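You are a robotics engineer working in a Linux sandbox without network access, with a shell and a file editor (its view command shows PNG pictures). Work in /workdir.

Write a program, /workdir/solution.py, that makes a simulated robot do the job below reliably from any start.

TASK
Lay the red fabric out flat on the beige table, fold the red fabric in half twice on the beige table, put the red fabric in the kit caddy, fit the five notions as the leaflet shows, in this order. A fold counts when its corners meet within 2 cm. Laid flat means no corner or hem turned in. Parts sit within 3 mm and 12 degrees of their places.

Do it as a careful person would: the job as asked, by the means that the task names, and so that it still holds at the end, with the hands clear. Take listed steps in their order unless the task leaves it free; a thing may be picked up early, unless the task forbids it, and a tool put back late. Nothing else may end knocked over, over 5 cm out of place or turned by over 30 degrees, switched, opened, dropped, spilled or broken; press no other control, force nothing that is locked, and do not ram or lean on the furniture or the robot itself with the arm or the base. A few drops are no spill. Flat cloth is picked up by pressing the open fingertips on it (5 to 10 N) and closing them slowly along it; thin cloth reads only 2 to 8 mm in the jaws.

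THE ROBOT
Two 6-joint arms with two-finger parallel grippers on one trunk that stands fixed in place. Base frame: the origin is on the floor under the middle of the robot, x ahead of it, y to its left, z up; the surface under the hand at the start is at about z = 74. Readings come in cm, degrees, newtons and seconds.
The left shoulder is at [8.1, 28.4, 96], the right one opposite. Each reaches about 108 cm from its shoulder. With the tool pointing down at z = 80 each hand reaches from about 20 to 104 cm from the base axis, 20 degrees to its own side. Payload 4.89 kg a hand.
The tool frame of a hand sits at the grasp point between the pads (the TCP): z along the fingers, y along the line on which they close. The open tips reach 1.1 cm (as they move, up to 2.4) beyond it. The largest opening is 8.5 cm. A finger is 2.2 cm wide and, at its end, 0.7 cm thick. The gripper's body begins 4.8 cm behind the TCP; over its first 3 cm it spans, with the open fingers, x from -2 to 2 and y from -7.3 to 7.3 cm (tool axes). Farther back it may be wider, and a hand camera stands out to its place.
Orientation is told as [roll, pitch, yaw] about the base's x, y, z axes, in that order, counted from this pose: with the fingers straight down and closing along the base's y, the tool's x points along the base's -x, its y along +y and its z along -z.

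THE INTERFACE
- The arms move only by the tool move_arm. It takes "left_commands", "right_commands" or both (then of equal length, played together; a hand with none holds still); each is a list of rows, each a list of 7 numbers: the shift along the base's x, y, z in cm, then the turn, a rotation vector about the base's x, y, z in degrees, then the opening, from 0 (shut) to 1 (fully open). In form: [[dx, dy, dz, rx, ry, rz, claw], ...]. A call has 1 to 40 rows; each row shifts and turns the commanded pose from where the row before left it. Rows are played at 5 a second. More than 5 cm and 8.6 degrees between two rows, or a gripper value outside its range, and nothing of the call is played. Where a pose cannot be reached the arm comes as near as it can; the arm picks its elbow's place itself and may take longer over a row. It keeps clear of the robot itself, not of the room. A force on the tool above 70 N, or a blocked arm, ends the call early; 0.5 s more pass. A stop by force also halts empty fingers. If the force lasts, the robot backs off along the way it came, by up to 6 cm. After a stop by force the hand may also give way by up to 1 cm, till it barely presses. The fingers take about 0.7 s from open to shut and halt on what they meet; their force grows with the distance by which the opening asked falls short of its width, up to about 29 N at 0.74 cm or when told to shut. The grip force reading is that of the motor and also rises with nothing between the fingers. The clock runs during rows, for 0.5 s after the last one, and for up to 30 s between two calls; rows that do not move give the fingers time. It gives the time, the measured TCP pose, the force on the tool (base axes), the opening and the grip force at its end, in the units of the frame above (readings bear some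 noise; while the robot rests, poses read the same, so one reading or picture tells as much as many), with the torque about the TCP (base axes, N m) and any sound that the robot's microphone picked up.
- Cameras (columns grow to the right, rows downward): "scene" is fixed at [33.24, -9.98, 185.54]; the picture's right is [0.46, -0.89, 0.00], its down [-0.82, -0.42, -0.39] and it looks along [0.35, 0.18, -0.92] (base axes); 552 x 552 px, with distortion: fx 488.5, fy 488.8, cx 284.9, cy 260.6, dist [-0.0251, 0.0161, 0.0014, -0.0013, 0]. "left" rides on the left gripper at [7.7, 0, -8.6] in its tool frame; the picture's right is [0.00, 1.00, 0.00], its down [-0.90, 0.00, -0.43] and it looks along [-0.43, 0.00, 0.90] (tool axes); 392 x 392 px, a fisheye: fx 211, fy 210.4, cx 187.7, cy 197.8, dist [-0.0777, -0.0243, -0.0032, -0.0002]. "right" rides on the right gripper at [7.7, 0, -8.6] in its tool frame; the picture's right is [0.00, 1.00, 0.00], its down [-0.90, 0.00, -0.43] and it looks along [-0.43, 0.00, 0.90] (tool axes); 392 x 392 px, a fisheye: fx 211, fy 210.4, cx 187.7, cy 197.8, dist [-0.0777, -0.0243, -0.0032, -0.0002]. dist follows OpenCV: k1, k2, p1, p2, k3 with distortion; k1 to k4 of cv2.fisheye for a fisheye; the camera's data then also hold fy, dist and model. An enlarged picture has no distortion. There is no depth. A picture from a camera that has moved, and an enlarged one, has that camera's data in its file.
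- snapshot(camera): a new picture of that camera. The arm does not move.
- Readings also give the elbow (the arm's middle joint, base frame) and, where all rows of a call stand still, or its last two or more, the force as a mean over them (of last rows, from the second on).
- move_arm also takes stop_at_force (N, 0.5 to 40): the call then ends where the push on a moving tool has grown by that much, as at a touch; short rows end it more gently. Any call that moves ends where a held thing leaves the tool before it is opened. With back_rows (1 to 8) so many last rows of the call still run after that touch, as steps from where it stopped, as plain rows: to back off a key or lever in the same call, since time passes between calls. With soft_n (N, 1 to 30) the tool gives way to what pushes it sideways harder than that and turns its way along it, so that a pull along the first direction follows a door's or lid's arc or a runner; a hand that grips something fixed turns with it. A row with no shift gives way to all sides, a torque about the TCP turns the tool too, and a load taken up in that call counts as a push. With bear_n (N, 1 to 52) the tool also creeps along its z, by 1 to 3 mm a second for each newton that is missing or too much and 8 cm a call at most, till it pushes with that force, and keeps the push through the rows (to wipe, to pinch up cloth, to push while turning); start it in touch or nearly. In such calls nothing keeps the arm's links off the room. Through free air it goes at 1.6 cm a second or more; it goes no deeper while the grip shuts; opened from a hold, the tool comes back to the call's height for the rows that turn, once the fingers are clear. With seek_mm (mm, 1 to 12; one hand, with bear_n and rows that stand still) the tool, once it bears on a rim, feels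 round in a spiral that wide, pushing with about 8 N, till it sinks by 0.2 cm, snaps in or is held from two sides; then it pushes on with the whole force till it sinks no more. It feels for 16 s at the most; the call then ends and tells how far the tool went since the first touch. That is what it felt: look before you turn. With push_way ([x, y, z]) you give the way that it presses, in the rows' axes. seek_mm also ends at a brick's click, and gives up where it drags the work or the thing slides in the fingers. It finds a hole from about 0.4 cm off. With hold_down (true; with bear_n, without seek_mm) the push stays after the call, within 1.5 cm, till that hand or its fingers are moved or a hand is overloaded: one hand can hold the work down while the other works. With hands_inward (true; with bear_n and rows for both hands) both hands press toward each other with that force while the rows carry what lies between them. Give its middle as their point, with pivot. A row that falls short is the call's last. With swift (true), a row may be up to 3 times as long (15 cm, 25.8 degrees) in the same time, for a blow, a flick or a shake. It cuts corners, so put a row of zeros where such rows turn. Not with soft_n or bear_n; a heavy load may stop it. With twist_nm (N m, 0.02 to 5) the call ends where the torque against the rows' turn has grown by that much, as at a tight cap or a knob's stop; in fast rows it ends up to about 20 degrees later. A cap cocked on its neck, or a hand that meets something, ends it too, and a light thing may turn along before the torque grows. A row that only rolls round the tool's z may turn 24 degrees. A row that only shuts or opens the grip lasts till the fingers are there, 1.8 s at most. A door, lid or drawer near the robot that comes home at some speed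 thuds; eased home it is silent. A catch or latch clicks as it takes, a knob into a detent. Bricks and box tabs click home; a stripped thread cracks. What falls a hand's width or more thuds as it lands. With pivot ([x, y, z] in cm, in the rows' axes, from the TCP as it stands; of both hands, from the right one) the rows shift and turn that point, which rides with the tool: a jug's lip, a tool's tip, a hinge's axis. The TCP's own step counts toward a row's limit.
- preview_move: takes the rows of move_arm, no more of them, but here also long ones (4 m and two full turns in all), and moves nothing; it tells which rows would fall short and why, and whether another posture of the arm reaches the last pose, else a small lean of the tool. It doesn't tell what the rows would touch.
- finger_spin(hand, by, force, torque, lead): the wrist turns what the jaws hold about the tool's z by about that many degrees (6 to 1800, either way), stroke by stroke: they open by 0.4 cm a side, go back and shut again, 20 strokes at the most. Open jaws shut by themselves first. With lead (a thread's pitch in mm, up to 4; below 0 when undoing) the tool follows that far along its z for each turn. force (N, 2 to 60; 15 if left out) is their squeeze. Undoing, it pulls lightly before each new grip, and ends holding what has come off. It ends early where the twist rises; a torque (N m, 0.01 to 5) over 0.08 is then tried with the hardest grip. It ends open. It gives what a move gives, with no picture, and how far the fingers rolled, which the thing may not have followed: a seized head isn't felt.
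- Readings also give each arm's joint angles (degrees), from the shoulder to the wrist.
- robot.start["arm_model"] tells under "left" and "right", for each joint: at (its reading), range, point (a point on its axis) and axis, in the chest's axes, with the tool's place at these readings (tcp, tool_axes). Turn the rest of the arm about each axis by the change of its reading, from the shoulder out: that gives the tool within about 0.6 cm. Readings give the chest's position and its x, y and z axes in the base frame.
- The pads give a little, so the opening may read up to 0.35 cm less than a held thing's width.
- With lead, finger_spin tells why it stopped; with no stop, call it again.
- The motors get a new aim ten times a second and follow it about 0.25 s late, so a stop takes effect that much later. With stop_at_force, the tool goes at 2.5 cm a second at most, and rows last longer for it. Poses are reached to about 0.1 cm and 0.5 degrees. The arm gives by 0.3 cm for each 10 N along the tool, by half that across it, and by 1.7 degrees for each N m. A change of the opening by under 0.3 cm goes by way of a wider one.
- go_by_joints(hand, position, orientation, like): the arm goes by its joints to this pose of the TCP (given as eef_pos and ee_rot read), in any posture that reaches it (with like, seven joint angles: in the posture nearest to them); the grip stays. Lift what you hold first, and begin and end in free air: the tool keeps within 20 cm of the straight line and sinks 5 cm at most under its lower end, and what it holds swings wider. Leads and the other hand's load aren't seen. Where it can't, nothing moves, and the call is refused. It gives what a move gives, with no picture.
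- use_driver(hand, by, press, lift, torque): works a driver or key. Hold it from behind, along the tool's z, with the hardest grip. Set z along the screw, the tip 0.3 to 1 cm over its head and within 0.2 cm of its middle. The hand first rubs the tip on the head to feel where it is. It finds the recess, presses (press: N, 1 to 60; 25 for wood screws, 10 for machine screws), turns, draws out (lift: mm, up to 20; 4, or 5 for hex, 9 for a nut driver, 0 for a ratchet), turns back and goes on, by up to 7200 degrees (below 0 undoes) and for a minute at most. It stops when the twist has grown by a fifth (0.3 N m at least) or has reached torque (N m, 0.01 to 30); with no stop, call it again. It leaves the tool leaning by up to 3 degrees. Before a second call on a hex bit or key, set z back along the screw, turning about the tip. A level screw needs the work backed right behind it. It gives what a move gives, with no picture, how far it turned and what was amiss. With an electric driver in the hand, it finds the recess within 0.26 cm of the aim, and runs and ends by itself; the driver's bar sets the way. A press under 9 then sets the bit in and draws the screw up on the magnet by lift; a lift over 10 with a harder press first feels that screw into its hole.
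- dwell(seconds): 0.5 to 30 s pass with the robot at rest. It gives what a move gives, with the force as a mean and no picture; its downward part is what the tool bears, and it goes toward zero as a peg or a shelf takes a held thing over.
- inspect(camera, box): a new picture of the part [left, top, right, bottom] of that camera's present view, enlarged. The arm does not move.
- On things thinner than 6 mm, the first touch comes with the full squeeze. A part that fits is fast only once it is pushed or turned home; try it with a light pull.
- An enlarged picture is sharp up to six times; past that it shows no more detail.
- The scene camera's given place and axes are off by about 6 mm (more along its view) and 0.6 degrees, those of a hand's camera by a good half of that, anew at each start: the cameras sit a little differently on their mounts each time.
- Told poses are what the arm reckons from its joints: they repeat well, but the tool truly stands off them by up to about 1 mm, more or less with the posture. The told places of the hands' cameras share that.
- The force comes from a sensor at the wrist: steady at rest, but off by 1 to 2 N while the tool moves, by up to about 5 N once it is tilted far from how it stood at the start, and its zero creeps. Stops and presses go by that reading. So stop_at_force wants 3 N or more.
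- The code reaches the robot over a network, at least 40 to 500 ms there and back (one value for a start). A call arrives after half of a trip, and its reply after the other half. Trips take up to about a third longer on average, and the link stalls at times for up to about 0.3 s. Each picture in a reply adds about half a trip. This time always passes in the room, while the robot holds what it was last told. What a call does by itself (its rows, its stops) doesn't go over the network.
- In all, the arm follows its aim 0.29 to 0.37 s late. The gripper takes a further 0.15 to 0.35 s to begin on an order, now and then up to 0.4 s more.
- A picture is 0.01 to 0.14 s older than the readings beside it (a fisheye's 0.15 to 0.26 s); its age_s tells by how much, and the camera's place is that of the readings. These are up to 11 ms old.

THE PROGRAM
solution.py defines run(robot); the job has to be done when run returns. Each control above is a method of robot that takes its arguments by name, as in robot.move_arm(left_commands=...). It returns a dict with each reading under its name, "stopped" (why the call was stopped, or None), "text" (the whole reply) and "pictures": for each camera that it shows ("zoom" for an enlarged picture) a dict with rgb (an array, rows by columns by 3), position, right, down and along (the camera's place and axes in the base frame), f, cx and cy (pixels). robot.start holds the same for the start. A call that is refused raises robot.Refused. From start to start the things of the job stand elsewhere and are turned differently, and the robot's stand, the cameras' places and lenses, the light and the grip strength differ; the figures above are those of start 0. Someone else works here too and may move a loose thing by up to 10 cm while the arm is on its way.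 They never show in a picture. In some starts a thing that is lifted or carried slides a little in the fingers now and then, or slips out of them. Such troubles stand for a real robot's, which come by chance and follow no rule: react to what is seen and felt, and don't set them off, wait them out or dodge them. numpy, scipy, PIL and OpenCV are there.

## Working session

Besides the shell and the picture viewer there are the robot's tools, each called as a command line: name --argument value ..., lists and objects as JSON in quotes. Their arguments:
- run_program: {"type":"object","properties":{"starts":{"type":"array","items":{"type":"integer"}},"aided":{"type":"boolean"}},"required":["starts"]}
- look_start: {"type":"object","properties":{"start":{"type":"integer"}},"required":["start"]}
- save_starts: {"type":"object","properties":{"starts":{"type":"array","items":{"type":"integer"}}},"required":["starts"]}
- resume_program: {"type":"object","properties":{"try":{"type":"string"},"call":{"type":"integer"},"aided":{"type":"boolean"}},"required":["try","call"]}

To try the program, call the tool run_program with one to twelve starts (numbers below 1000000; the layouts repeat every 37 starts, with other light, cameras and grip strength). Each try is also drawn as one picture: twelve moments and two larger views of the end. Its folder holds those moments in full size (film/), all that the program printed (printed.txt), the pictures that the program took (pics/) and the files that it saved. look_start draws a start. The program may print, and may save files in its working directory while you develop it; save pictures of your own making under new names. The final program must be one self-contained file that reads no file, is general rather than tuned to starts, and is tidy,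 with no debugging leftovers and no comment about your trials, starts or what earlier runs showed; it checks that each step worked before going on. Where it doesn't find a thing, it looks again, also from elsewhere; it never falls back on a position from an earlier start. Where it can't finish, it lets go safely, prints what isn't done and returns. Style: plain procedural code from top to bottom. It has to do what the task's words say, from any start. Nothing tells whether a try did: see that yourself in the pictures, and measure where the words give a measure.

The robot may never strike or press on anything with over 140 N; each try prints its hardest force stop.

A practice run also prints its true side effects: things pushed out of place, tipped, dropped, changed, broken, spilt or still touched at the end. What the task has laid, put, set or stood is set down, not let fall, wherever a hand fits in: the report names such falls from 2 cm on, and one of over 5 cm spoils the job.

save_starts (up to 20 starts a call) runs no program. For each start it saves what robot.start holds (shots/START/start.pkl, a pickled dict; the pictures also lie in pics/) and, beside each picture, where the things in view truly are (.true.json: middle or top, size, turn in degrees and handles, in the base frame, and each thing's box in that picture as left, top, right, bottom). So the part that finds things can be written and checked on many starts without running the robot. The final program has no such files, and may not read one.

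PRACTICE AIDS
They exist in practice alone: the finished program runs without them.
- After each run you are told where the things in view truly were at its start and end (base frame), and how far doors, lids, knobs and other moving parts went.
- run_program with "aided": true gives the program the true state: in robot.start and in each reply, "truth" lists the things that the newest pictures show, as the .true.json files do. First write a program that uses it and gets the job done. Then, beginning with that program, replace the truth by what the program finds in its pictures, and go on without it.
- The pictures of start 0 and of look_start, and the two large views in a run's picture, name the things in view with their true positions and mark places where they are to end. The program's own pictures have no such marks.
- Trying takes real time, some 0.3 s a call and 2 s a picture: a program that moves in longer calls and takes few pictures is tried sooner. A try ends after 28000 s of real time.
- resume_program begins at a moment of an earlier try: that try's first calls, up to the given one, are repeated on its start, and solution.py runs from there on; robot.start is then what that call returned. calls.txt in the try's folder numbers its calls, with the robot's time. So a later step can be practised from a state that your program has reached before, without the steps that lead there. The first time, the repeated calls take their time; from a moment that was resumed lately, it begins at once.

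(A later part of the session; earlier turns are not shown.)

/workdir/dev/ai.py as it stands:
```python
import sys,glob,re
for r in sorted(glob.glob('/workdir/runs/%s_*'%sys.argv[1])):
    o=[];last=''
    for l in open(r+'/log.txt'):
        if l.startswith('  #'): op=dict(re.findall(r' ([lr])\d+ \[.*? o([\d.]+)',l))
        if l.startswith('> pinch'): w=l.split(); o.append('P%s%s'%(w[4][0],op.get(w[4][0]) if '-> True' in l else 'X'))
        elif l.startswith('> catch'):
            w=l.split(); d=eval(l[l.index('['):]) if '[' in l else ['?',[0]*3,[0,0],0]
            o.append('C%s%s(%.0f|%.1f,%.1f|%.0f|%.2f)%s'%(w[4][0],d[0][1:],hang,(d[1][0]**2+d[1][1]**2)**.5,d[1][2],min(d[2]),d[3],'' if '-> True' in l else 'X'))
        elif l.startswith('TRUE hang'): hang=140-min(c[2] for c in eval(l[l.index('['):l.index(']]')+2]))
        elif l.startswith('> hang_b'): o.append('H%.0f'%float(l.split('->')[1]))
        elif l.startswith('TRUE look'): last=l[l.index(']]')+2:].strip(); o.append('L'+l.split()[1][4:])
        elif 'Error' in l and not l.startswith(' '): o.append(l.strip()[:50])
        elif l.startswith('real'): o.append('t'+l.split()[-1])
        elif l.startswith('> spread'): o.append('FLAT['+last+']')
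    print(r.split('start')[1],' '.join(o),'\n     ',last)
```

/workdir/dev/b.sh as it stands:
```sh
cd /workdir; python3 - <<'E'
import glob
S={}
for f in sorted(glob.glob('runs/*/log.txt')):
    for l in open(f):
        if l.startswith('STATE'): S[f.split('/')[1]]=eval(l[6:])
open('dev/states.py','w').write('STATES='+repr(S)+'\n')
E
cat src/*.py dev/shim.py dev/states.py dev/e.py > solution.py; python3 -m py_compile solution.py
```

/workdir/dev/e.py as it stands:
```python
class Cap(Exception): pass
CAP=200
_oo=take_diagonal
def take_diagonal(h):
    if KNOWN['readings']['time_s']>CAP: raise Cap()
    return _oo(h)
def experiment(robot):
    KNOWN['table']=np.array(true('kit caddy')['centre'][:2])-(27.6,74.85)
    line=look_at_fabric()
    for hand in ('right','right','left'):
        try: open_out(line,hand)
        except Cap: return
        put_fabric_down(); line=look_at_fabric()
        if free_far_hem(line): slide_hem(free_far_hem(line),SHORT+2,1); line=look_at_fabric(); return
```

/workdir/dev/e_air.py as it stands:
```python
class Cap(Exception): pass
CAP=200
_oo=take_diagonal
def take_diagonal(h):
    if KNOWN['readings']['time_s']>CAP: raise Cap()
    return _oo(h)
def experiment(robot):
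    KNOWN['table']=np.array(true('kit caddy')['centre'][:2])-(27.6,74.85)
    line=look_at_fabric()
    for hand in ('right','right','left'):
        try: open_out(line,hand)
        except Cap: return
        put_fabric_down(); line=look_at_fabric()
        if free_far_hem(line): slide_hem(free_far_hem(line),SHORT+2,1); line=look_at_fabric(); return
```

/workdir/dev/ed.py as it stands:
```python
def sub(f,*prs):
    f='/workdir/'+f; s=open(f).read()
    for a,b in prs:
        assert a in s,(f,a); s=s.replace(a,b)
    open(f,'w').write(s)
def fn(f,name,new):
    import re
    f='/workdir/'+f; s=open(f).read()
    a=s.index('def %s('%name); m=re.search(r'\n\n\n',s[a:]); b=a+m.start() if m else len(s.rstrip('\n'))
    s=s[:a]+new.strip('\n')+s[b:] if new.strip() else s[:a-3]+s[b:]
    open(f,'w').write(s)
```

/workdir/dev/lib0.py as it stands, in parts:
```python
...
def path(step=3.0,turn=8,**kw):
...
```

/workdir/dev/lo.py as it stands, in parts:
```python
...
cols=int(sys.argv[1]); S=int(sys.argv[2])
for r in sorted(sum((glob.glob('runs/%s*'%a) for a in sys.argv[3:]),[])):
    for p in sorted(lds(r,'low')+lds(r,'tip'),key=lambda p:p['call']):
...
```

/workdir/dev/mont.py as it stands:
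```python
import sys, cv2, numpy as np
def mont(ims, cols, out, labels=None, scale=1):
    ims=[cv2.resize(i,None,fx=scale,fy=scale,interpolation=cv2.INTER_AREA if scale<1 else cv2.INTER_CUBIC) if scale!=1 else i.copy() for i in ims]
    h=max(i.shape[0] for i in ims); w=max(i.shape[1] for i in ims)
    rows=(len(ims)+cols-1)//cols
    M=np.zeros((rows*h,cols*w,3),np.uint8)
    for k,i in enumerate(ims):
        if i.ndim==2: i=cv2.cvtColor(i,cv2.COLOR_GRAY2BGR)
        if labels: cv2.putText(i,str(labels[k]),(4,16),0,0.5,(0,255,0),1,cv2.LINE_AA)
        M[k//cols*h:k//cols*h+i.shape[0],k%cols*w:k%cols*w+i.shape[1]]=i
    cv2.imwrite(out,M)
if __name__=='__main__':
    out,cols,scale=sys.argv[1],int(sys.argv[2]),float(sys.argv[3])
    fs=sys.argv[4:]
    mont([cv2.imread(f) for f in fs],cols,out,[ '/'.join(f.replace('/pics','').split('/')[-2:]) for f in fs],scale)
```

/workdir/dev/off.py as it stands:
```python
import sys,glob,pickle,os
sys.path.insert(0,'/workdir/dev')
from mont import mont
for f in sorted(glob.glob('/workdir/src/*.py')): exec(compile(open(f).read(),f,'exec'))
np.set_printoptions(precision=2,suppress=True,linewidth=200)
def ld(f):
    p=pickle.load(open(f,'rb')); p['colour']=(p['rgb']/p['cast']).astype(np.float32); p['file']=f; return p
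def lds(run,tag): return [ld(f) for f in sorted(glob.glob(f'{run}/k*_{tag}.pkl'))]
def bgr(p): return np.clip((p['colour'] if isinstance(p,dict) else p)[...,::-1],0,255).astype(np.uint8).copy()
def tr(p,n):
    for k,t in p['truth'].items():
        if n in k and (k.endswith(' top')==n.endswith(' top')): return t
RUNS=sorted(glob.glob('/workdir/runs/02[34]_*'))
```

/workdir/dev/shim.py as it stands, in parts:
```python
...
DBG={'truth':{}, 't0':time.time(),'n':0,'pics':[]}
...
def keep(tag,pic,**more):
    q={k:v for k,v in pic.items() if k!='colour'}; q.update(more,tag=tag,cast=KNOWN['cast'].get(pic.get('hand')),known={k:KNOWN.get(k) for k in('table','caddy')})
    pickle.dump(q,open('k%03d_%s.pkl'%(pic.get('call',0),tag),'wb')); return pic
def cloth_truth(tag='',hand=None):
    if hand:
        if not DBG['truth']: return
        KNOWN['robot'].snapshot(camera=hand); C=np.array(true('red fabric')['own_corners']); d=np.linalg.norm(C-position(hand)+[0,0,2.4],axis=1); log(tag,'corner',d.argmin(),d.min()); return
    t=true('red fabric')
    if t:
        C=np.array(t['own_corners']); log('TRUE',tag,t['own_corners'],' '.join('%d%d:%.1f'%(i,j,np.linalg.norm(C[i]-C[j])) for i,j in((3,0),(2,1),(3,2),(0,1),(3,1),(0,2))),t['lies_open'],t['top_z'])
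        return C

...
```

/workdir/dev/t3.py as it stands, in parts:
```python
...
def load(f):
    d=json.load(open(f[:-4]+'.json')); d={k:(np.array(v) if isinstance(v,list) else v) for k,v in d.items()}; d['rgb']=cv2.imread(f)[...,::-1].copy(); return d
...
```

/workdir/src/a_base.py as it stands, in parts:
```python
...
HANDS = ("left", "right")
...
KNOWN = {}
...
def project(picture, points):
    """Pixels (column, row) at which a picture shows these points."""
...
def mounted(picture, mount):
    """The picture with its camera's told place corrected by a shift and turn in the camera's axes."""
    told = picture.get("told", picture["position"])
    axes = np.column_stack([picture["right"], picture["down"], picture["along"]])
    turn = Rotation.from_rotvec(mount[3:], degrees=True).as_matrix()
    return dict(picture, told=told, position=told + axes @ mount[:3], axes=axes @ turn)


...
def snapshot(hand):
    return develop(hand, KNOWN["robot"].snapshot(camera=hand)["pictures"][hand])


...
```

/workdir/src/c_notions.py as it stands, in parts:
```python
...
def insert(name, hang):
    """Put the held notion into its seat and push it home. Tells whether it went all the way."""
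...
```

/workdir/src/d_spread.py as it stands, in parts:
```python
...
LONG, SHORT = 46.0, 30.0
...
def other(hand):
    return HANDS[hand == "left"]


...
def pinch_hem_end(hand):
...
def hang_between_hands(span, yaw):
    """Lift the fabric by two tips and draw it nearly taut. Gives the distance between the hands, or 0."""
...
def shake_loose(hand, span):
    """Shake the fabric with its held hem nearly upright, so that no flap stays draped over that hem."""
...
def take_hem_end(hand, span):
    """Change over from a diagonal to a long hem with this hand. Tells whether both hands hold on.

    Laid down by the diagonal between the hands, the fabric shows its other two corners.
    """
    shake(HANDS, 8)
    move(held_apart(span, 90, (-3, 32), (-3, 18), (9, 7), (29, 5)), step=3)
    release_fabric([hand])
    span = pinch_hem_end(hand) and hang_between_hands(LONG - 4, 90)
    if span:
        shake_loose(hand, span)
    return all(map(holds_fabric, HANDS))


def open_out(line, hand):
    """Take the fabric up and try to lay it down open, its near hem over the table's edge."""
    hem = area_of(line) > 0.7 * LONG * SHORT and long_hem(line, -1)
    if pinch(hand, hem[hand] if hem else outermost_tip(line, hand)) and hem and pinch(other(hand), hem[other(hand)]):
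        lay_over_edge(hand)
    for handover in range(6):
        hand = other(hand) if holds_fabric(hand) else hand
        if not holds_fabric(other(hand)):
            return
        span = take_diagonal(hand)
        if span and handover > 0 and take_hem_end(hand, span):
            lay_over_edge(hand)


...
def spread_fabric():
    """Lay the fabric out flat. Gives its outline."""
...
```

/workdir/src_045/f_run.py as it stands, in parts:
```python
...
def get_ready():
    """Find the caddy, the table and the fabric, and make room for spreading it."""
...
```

View /workdir/v/a.png

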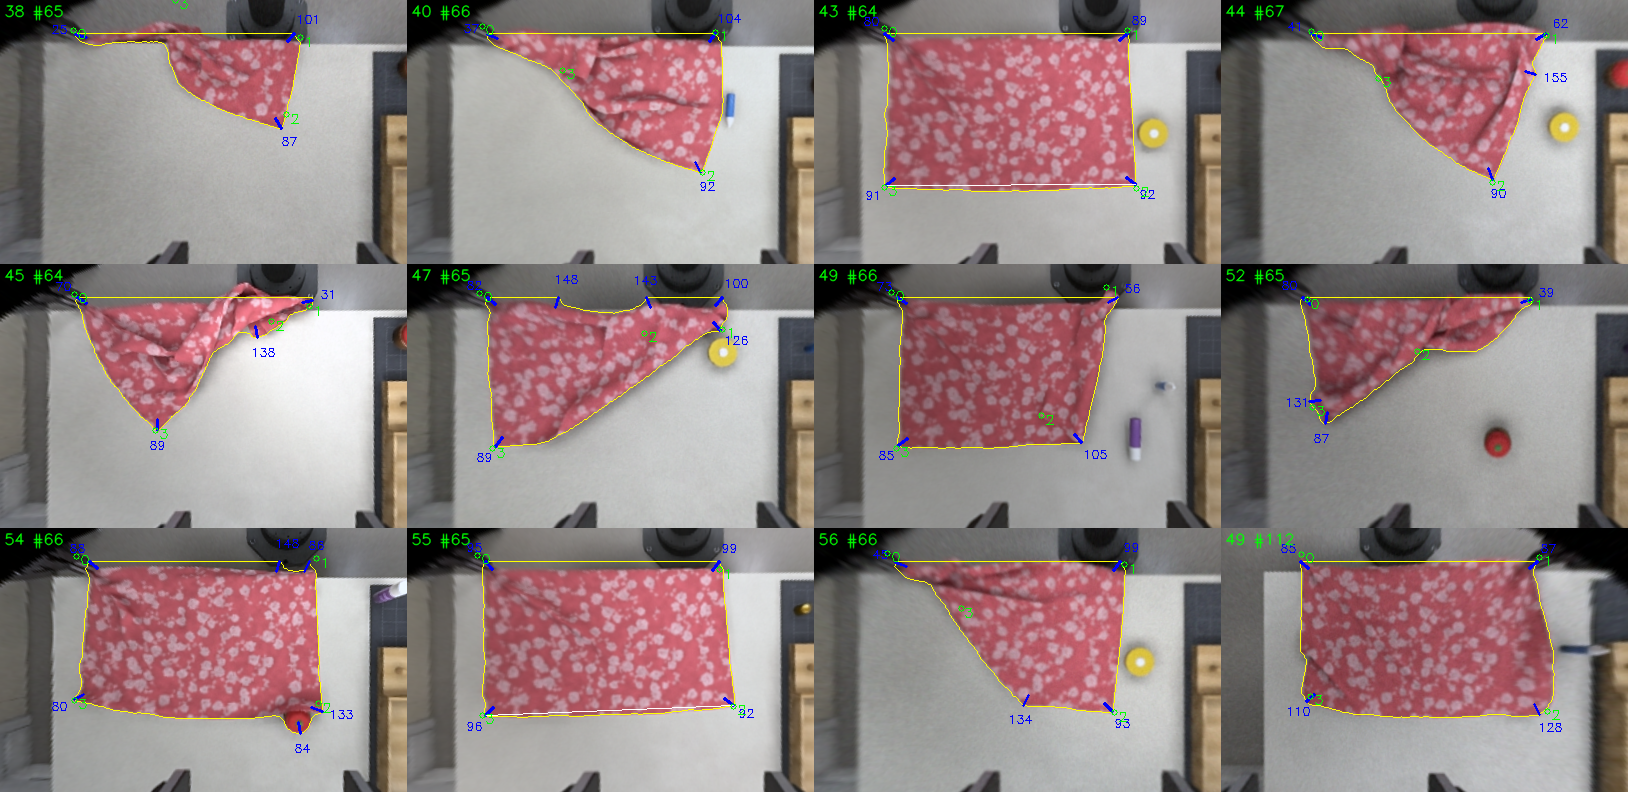

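```bash
cd /workdir && cat dev/e_hang.py dev/hang.py | head -50; cp dev/e_air.py dev/e.py; cat >> dev/e.py <<'E'
CAP=150
def scene(tag):
    if DBG.get('on'):
        p=KNOWN['robot'].snapshot(camera='scene')['pictures']['scene']; keep('sc',p,what=tag); cloth_truth('sc '+tag)
def after(name):
    f=globals()[name]
    def g(*a):
        if name=='pinch_hem_end': DBG['on']=1
        r=f(*a); scene(name); return r
    globals()[name]=g
for n in 'pinch_hem_end hang_between_hands shake shake_loose'.split(): after(n)
E
bash dev/b.sh
```

```text
CAP=1250
class Cap(Exception): pass
_oo=take_hem_end
def take_hem_end(h):
    if KNOWN['readings']['time_s']>CAP-400: raise Cap()
    return _oo(h)
_sf=spread_fabric
def spread_fabric():
    if KNOWN['readings']['time_s']>CAP-500: raise Cap()
    return _sf()
_sn=sight_notion
def sight_notion(n):
    r=_sn(n)
    if r and length(r[0][:2]-seat_of(n))<3: log('> seat',n.split()[0],np.array([length(r[0][:2]-seat_of(n)),r[0][2]-TABLE]),'-> ')
    return r
_lh=lay_hem_down
def lay_hem_down(hands,i):
    if len(hands)==2:
        for h in hands: keep('tip',close_up(h,position(h)-orientation(h).apply(UP),(3,3,1)))
    _lh(hands,i)
_mv=move
def move(ways,*a,**k):
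    if list(ways)==['left'] and len(ways['left'])==9 and k.get('step')==1.5:
        w=ways['left']; _mv({'left':w[:4]},step=1.5)
        guarded(_mv,{'right':[(on_table(24,42,24),lean(90,55,90))]})
        for part in (w[4:6],w[6:8],w[8:]):
            keep('hang',close_up('right',position('left')-6*UP,(8,1,7))); _mv({'left':part},step=1.5)
        keep('hang',close_up('right',position('left'),(8,1,5))); return _mv({'right':stand_by('right')})
    return _mv(ways,*a,**k)
def experiment(robot):
    c0=np.array(true('red fabric')['centre'][:2])
    get_ready()
    guarded(put_fabric_away)
    if length(c0-(64.7,-17.1))<0.3: guarded(fetch_fabric); look_at_fabric()
    for n in NOTIONS:
        if KNOWN['readings']['time_s']<CAP: guarded(fit_notion,n)
    withdraw()
from off import *
ims=[];lab=[]
tag=sys.argv[1]; cols=int(sys.argv[2]); S=int(sys.argv[3])
for r in sys.argv[4:]:
    for p in lds('runs/'+r,tag):
        ims.append(cv2.resize(bgr(p),(S,S),interpolation=cv2.INTER_AREA)); lab.append(r[4:]+' #%d'%p['call'])
mont(ims,cols,'v/a.png',lab)
```

run_program --starts '[38,45,47,56]' --aided true

```text
start 38: the program ran to its end; ended at 183 s after 71 calls; force stops 0; side effects: kit fabric is still touched; picture: runs/052_start38/film.png
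truly, at the start (base frame, cm): red fabric middle [60.2, -6.3, 76.2], its own corners [[67.5, -11.2, 74.6], [58.5, 4.8, 74.6], [62.2, -9.7, 78.7], [61.6, -21.8, 74.1]], 20% lying open; beige table top [81.5, 32.0, 74.0], turned 90.0 degrees; kit caddy top [70.3, 35.0, 75.1], turned -90.0 degrees; fabric glue pen middle [53.1, 55.3, 77.6], turned -159.0 degrees; round tape measure middle [45.8, 40.8, 75.4], turned -90.0 degrees; brass thimble middle [47.3, 64.6, 75.1], turned 3.0 degrees; pincushion middle [43.0, 26.6, 76.3], turned -43.0 degrees; chalk liner middle [48.3, 33.8, 77.3], turned 168.0 degrees; kit caddy middle [66.2, 35.0, 76.0], turned -90.0 degrees; black class mat middle [61.0, 35.0, 74.1], turned -90.0 degrees; leaflet middle [97.0, 12.2, 87.3], turned -81.0 degrees
truly, at the end (base frame, cm): red fabric middle [43.6, -11.5, 74.7], its own corners [[35.2, -35.2, 74.7], [34.9, 8.7, 72.8], [63.1, 2.7, 75.4], [43.3, -20.1, 75.4]], 47% lying open; beige table top [81.5, 32.0, 74.0], turned 90.0 degrees; kit caddy top [70.3, 35.0, 75.1], turned -90.0 degrees; fabric glue pen middle [53.1, 55.3, 77.6], turned -159.0 degrees; round tape measure middle [45.8, 40.8, 75.4], turned -90.0 degrees; brass thimble middle [47.3, 64.6, 75.1], turned 3.0 degrees; pincushion middle [43.0, 26.6, 76.3], turned -43.0 degrees; chalk liner middle [48.3, 33.8, 77.3], turned 168.0 degrees; kit caddy middle [66.2, 35.0, 76.0], turned -90.0 degrees; black class mat middle [61.0, 35.0, 74.1], turned -90.0 degrees; leaflet middle [97.0, 12.2, 87.3], turned -81.0 degrees

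start 45: the program ran to its end; ended at 262 s after 92 calls; force stops 0; side effects: none; picture: runs/052_start45/film.png
truly, at the start (base frame, cm): red fabric middle [64.7, -17.1, 76.2], its own corners [[71.7, -20.7, 76.1], [62.6, -6.5, 75.9], [66.2, -20.0, 78.2], [62.7, -33.9, 74.1]], 20% lying open; beige table top [86.5, 27.0, 74.0], turned 90.0 degrees; kit caddy top [75.3, 30.0, 75.1], turned -90.0 degrees; fabric glue pen middle [57.6, 51.7, 77.6], turned 114.0 degrees; round tape measure middle [50.8, 35.8, 75.4], turned -90.0 degrees; brass thimble middle [52.3, 49.6, 75.1], turned 129.0 degrees; pincushion middle [48.6, 20.6, 76.3], turned -22.0 degrees; chalk liner middle [45.7, 44.4, 77.3], turned 100.0 degrees; black class mat middle [66.0, 30.0, 74.1], turned -90.0 degrees; kit caddy middle [71.2, 30.0, 76.0], turned -90.0 degrees
truly, at the end (base frame, cm): red fabric middle [60.9, -17.1, 74.1], its own corners [[46.1, -40.0, 74.1], [45.9, 5.3, 75.0], [75.5, 5.9, 74.1], [75.6, -39.9, 74.1]], 100% lying open; beige table top [86.5, 27.0, 74.0], turned 90.0 degrees; kit caddy top [75.3, 30.0, 75.1], turned -90.0 degrees; fabric glue pen middle [57.6, 51.7, 77.6], turned 114.0 degrees; round tape measure middle [50.8, 35.8, 75.4], turned -90.0 degrees; brass thimble middle [52.3, 49.6, 75.1], turned 129.0 degrees; pincushion middle [48.6, 20.6, 76.3], turned -22.0 degrees; chalk liner middle [45.7, 44.4, 77.3], turned 100.0 degrees; black class mat middle [66.0, 30.0, 74.1], turned -90.0 degrees; kit caddy middle [71.2, 30.0, 76.0], turned -90.0 degrees

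start 47: the program ran to its end; ended at 177 s after 71 calls; force stops 0; side effects: kit fabric is still touched; picture: runs/052_start47/film.png
truly, at the start (base frame, cm): red fabric middle [73.2, -15.4, 75.9], its own corners [[80.1, -20.1, 75.1], [73.0, -2.6, 75.1], [70.7, -22.0, 77.6], [73.4, -31.2, 74.1]], 21% lying open; beige table top [91.5, 27.0, 74.0], turned 90.0 degrees; kit caddy top [80.3, 30.0, 75.1], turned -90.0 degrees; fabric glue pen middle [51.5, 33.7, 77.9], turned -167.0 degrees; round tape measure middle [56.8, 4.2, 75.1], turned 13.0 degrees; brass thimble middle [57.0, 52.1, 75.1], turned 93.0 degrees; pincushion middle [51.6, 27.0, 76.3], turned -40.0 degrees; chalk liner middle [55.9, 20.3, 77.3], turned -173.0 degrees; black class mat middle [71.0, 30.0, 74.1], turned -90.0 degrees; kit caddy middle [76.2, 30.0, 76.0], turned -90.0 degrees
truly, at the end (base frame, cm): red fabric middle [47.8, -34.2, 51.5], its own corners [[45.4, -40.1, 74.8], [49.7, -39.7, 32.7], [45.1, -33.2, 26.3], [47.6, -38.2, 55.3]], 8% lying open; beige table top [91.5, 27.0, 74.0], turned 90.0 degrees; kit caddy top [80.3, 30.0, 75.1], turned -90.0 degrees; fabric glue pen middle [51.5, 33.7, 77.9], turned -167.0 degrees; round tape measure middle [56.8, 4.3, 75.1], turned 14.0 degrees; brass thimble middle [57.0, 52.1, 75.1], turned 93.0 degrees; pincushion middle [51.6, 27.0, 76.3], turned -40.0 degrees; chalk liner middle [55.9, 20.3, 77.3], turned -173.0 degrees; kit caddy middle [76.2, 30.0, 76.0], turned -90.0 degrees; black class mat middle [71.0, 30.0, 74.1], turned -90.0 degrees

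start 56: the program ran to its end; ended at 204 s after 71 calls; force stops 0; side effects: kit fabric is still touched; picture: runs/052_start56/film.png
truly, at the start (base frame, cm): red fabric middle [67.3, -19.6, 76.2], its own corners [[74.5, -24.1, 75.7], [63.4, -9.4, 75.4], [68.3, -22.7, 78.7], [67.7, -35.6, 74.1]], 19% lying open; beige table top [86.5, 22.0, 74.0], turned 90.0 degrees; kit caddy top [75.3, 25.0, 75.1], turned -90.0 degrees; fabric glue pen middle [47.7, 25.4, 77.9], turned 9.0 degrees; round tape measure middle [59.5, 1.3, 75.1], turned -128.0 degrees; brass thimble middle [44.4, 18.9, 75.3], turned 121.0 degrees; pincushion middle [53.5, 44.7, 76.0], turned -54.0 degrees; chalk liner middle [47.9, 31.5, 77.3], turned -148.0 degrees; black class mat middle [66.0, 25.0, 74.1], turned -90.0 degrees; kit caddy middle [71.2, 25.0, 76.0], turned -90.0 degrees
truly, at the end (base frame, cm): red fabric middle [49.0, -21.1, 74.7], its own corners [[41.1, -44.4, 73.8], [40.7, -1.2, 71.5], [68.6, -6.3, 75.6], [48.3, -27.6, 74.5]], 48% lying open; beige table top [86.5, 22.0, 74.0], turned 90.0 degrees; kit caddy top [75.3, 25.0, 75.1], turned -90.0 degrees; fabric glue pen middle [47.7, 25.4, 77.9], turned 9.0 degrees; round tape measure middle [59.5, 1.3, 75.1], turned -128.0 degrees; brass thimble middle [44.4, 18.9, 75.3], turned 121.0 degrees; pincushion middle [53.5, 44.7, 76.0], turned -54.0 degrees; chalk liner middle [47.9, 31.5, 77.3], turned -148.0 degrees; kit caddy middle [71.2, 25.0, 76.0], turned -90.0 degrees; black class mat middle [66.0, 25.0, 74.1], turned -90.0 degrees
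```

```bash
cd /workdir && python3 dev/ai.py 052; cat > dev/sc.py <<'E'
from off import *
ims=[];lab=[]
for r in sorted(glob.glob('runs/%s*'%sys.argv[2])):
    for f in sorted(glob.glob(r+'/k*_sc.pkl')):
        p=pickle.load(open(f,'rb')); q=mounted(p,np.zeros(6)); im=np.ascontiguousarray(p['rgb'][...,::-1])
        for i,c in enumerate(tr(p,'red fabric')['own_corners']): cv2.putText(im,str(i),tuple(int(v) for v in project(q,c)),0,0.5,(0,255,0),1)
        T=p['known']['table']; c=project(q,[T[0]+14,T[1]+28,100]).astype(int); im=cv2.getRectSubPix(im,(360,360),tuple(map(float,c)))
        ims.append(cv2.resize(im,(290,290),interpolation=cv2.INTER_AREA)); lab.append(r.split('start')[1]+' '+p['what'][:12])
mont(ims,int(sys.argv[1]),'v/a.png',lab)
E
python3 dev/sc.py 6 052
```

```text
38 L#4 Pr0.20 Cl1(47|0.1,1.4|7|0.20) H49 Cr3(51|1.8,2.1|6|0.20) H49 L#42 Pr0.24 H42 H43 L#71 t182.7 
      30:17.1 21:28.9 32:30.2 01:43.9 31:30.1 02:47.1 0.47 77.0
45 L#4 Pr0.14 Cl1(52|3.9,1.9|8|0.14) H49 Cr3(51|1.8,1.1|5|0.14) H49 L#42 Pr0.14 H42 H43 L#71 L#78 L#82 L#92 t261.4 
      30:29.5 21:29.6 32:45.8 01:45.3 31:54.1 02:54.5 1.0 75.0
47 L#4 Pr0.15 Cl1(51|0.1,1.4|4|0.15) H49 Cr3(50|1.3,1.9|7|0.15) H49 L#42 Pr0.20 H42 H43 L#71 t176.4 
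      30:19.7 21:10.2 32:29.5 01:42.3 31:22.7 02:49.0 0.08 75.3
56 L#4 Pr0.16 Cl1(46|0.2,1.5|6|0.20) H49 Cr3(51|1.2,1.3|7|0.16) H49 L#42 Pr0.20 H42 H43 L#71 t203.6 
      30:18.3 21:28.7 32:29.4 01:43.3 31:27.6 02:47.0 0.48 77.1
```

View /workdir/v/a.png

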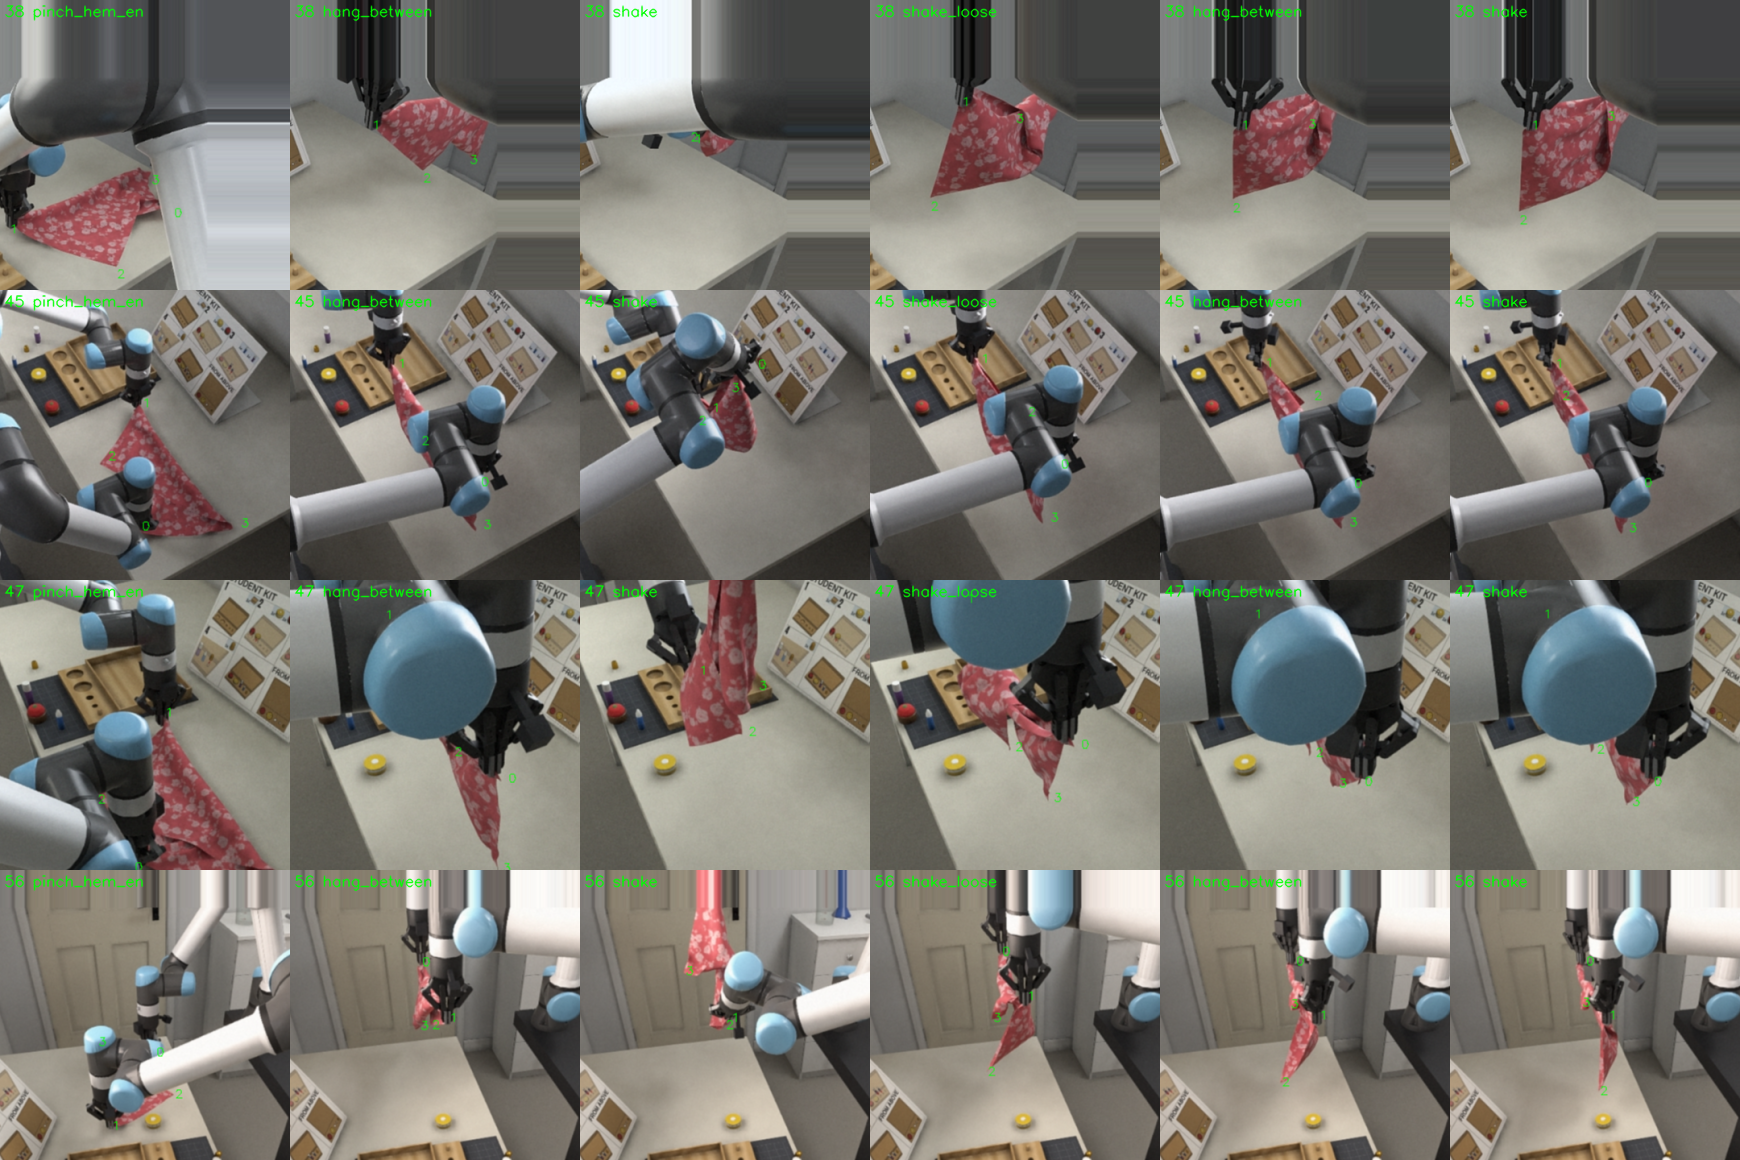

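```bash
cd /workdir && python3 - <<'E'
import sys; sys.path.insert(0,'dev')
from ed import *
F='src/d_spread.py'
sub(F,('for handover in range(6):','for handover in range(5):'),
('''        if span and handover > 0 and take_hem_end(hand, span):
''','''        if span and handover == 0 and not hem:
            span = take_diagonal(other(hand))  # a tip pinched from a heap is often a fold, not a corner
        if span and take_hem_end(hand, span):
'''),
('''    span = pinch_hem_end(hand) and hang_between_hands(LONG - 4, 90)
    if span:
        shake_loose(hand, span)
    return all(map(holds_fabric, HANDS))
''','''    return pinch_hem_end(hand)
'''))
fn(F,'shake_loose','')
E
cat > dev/e_air.py <<'E'
class Cap(Exception): pass
CAP=480
_oo=take_diagonal
def take_diagonal(h):
    if KNOWN['readings']['time_s']>CAP: raise Cap()
    return _oo(h)
def experiment(robot):
    get_ready()
    try: spread_fabric()
    except Cap: return
E
cp dev/e_air.py dev/e.py; bash dev/b.sh
```

```text
(no output)
```

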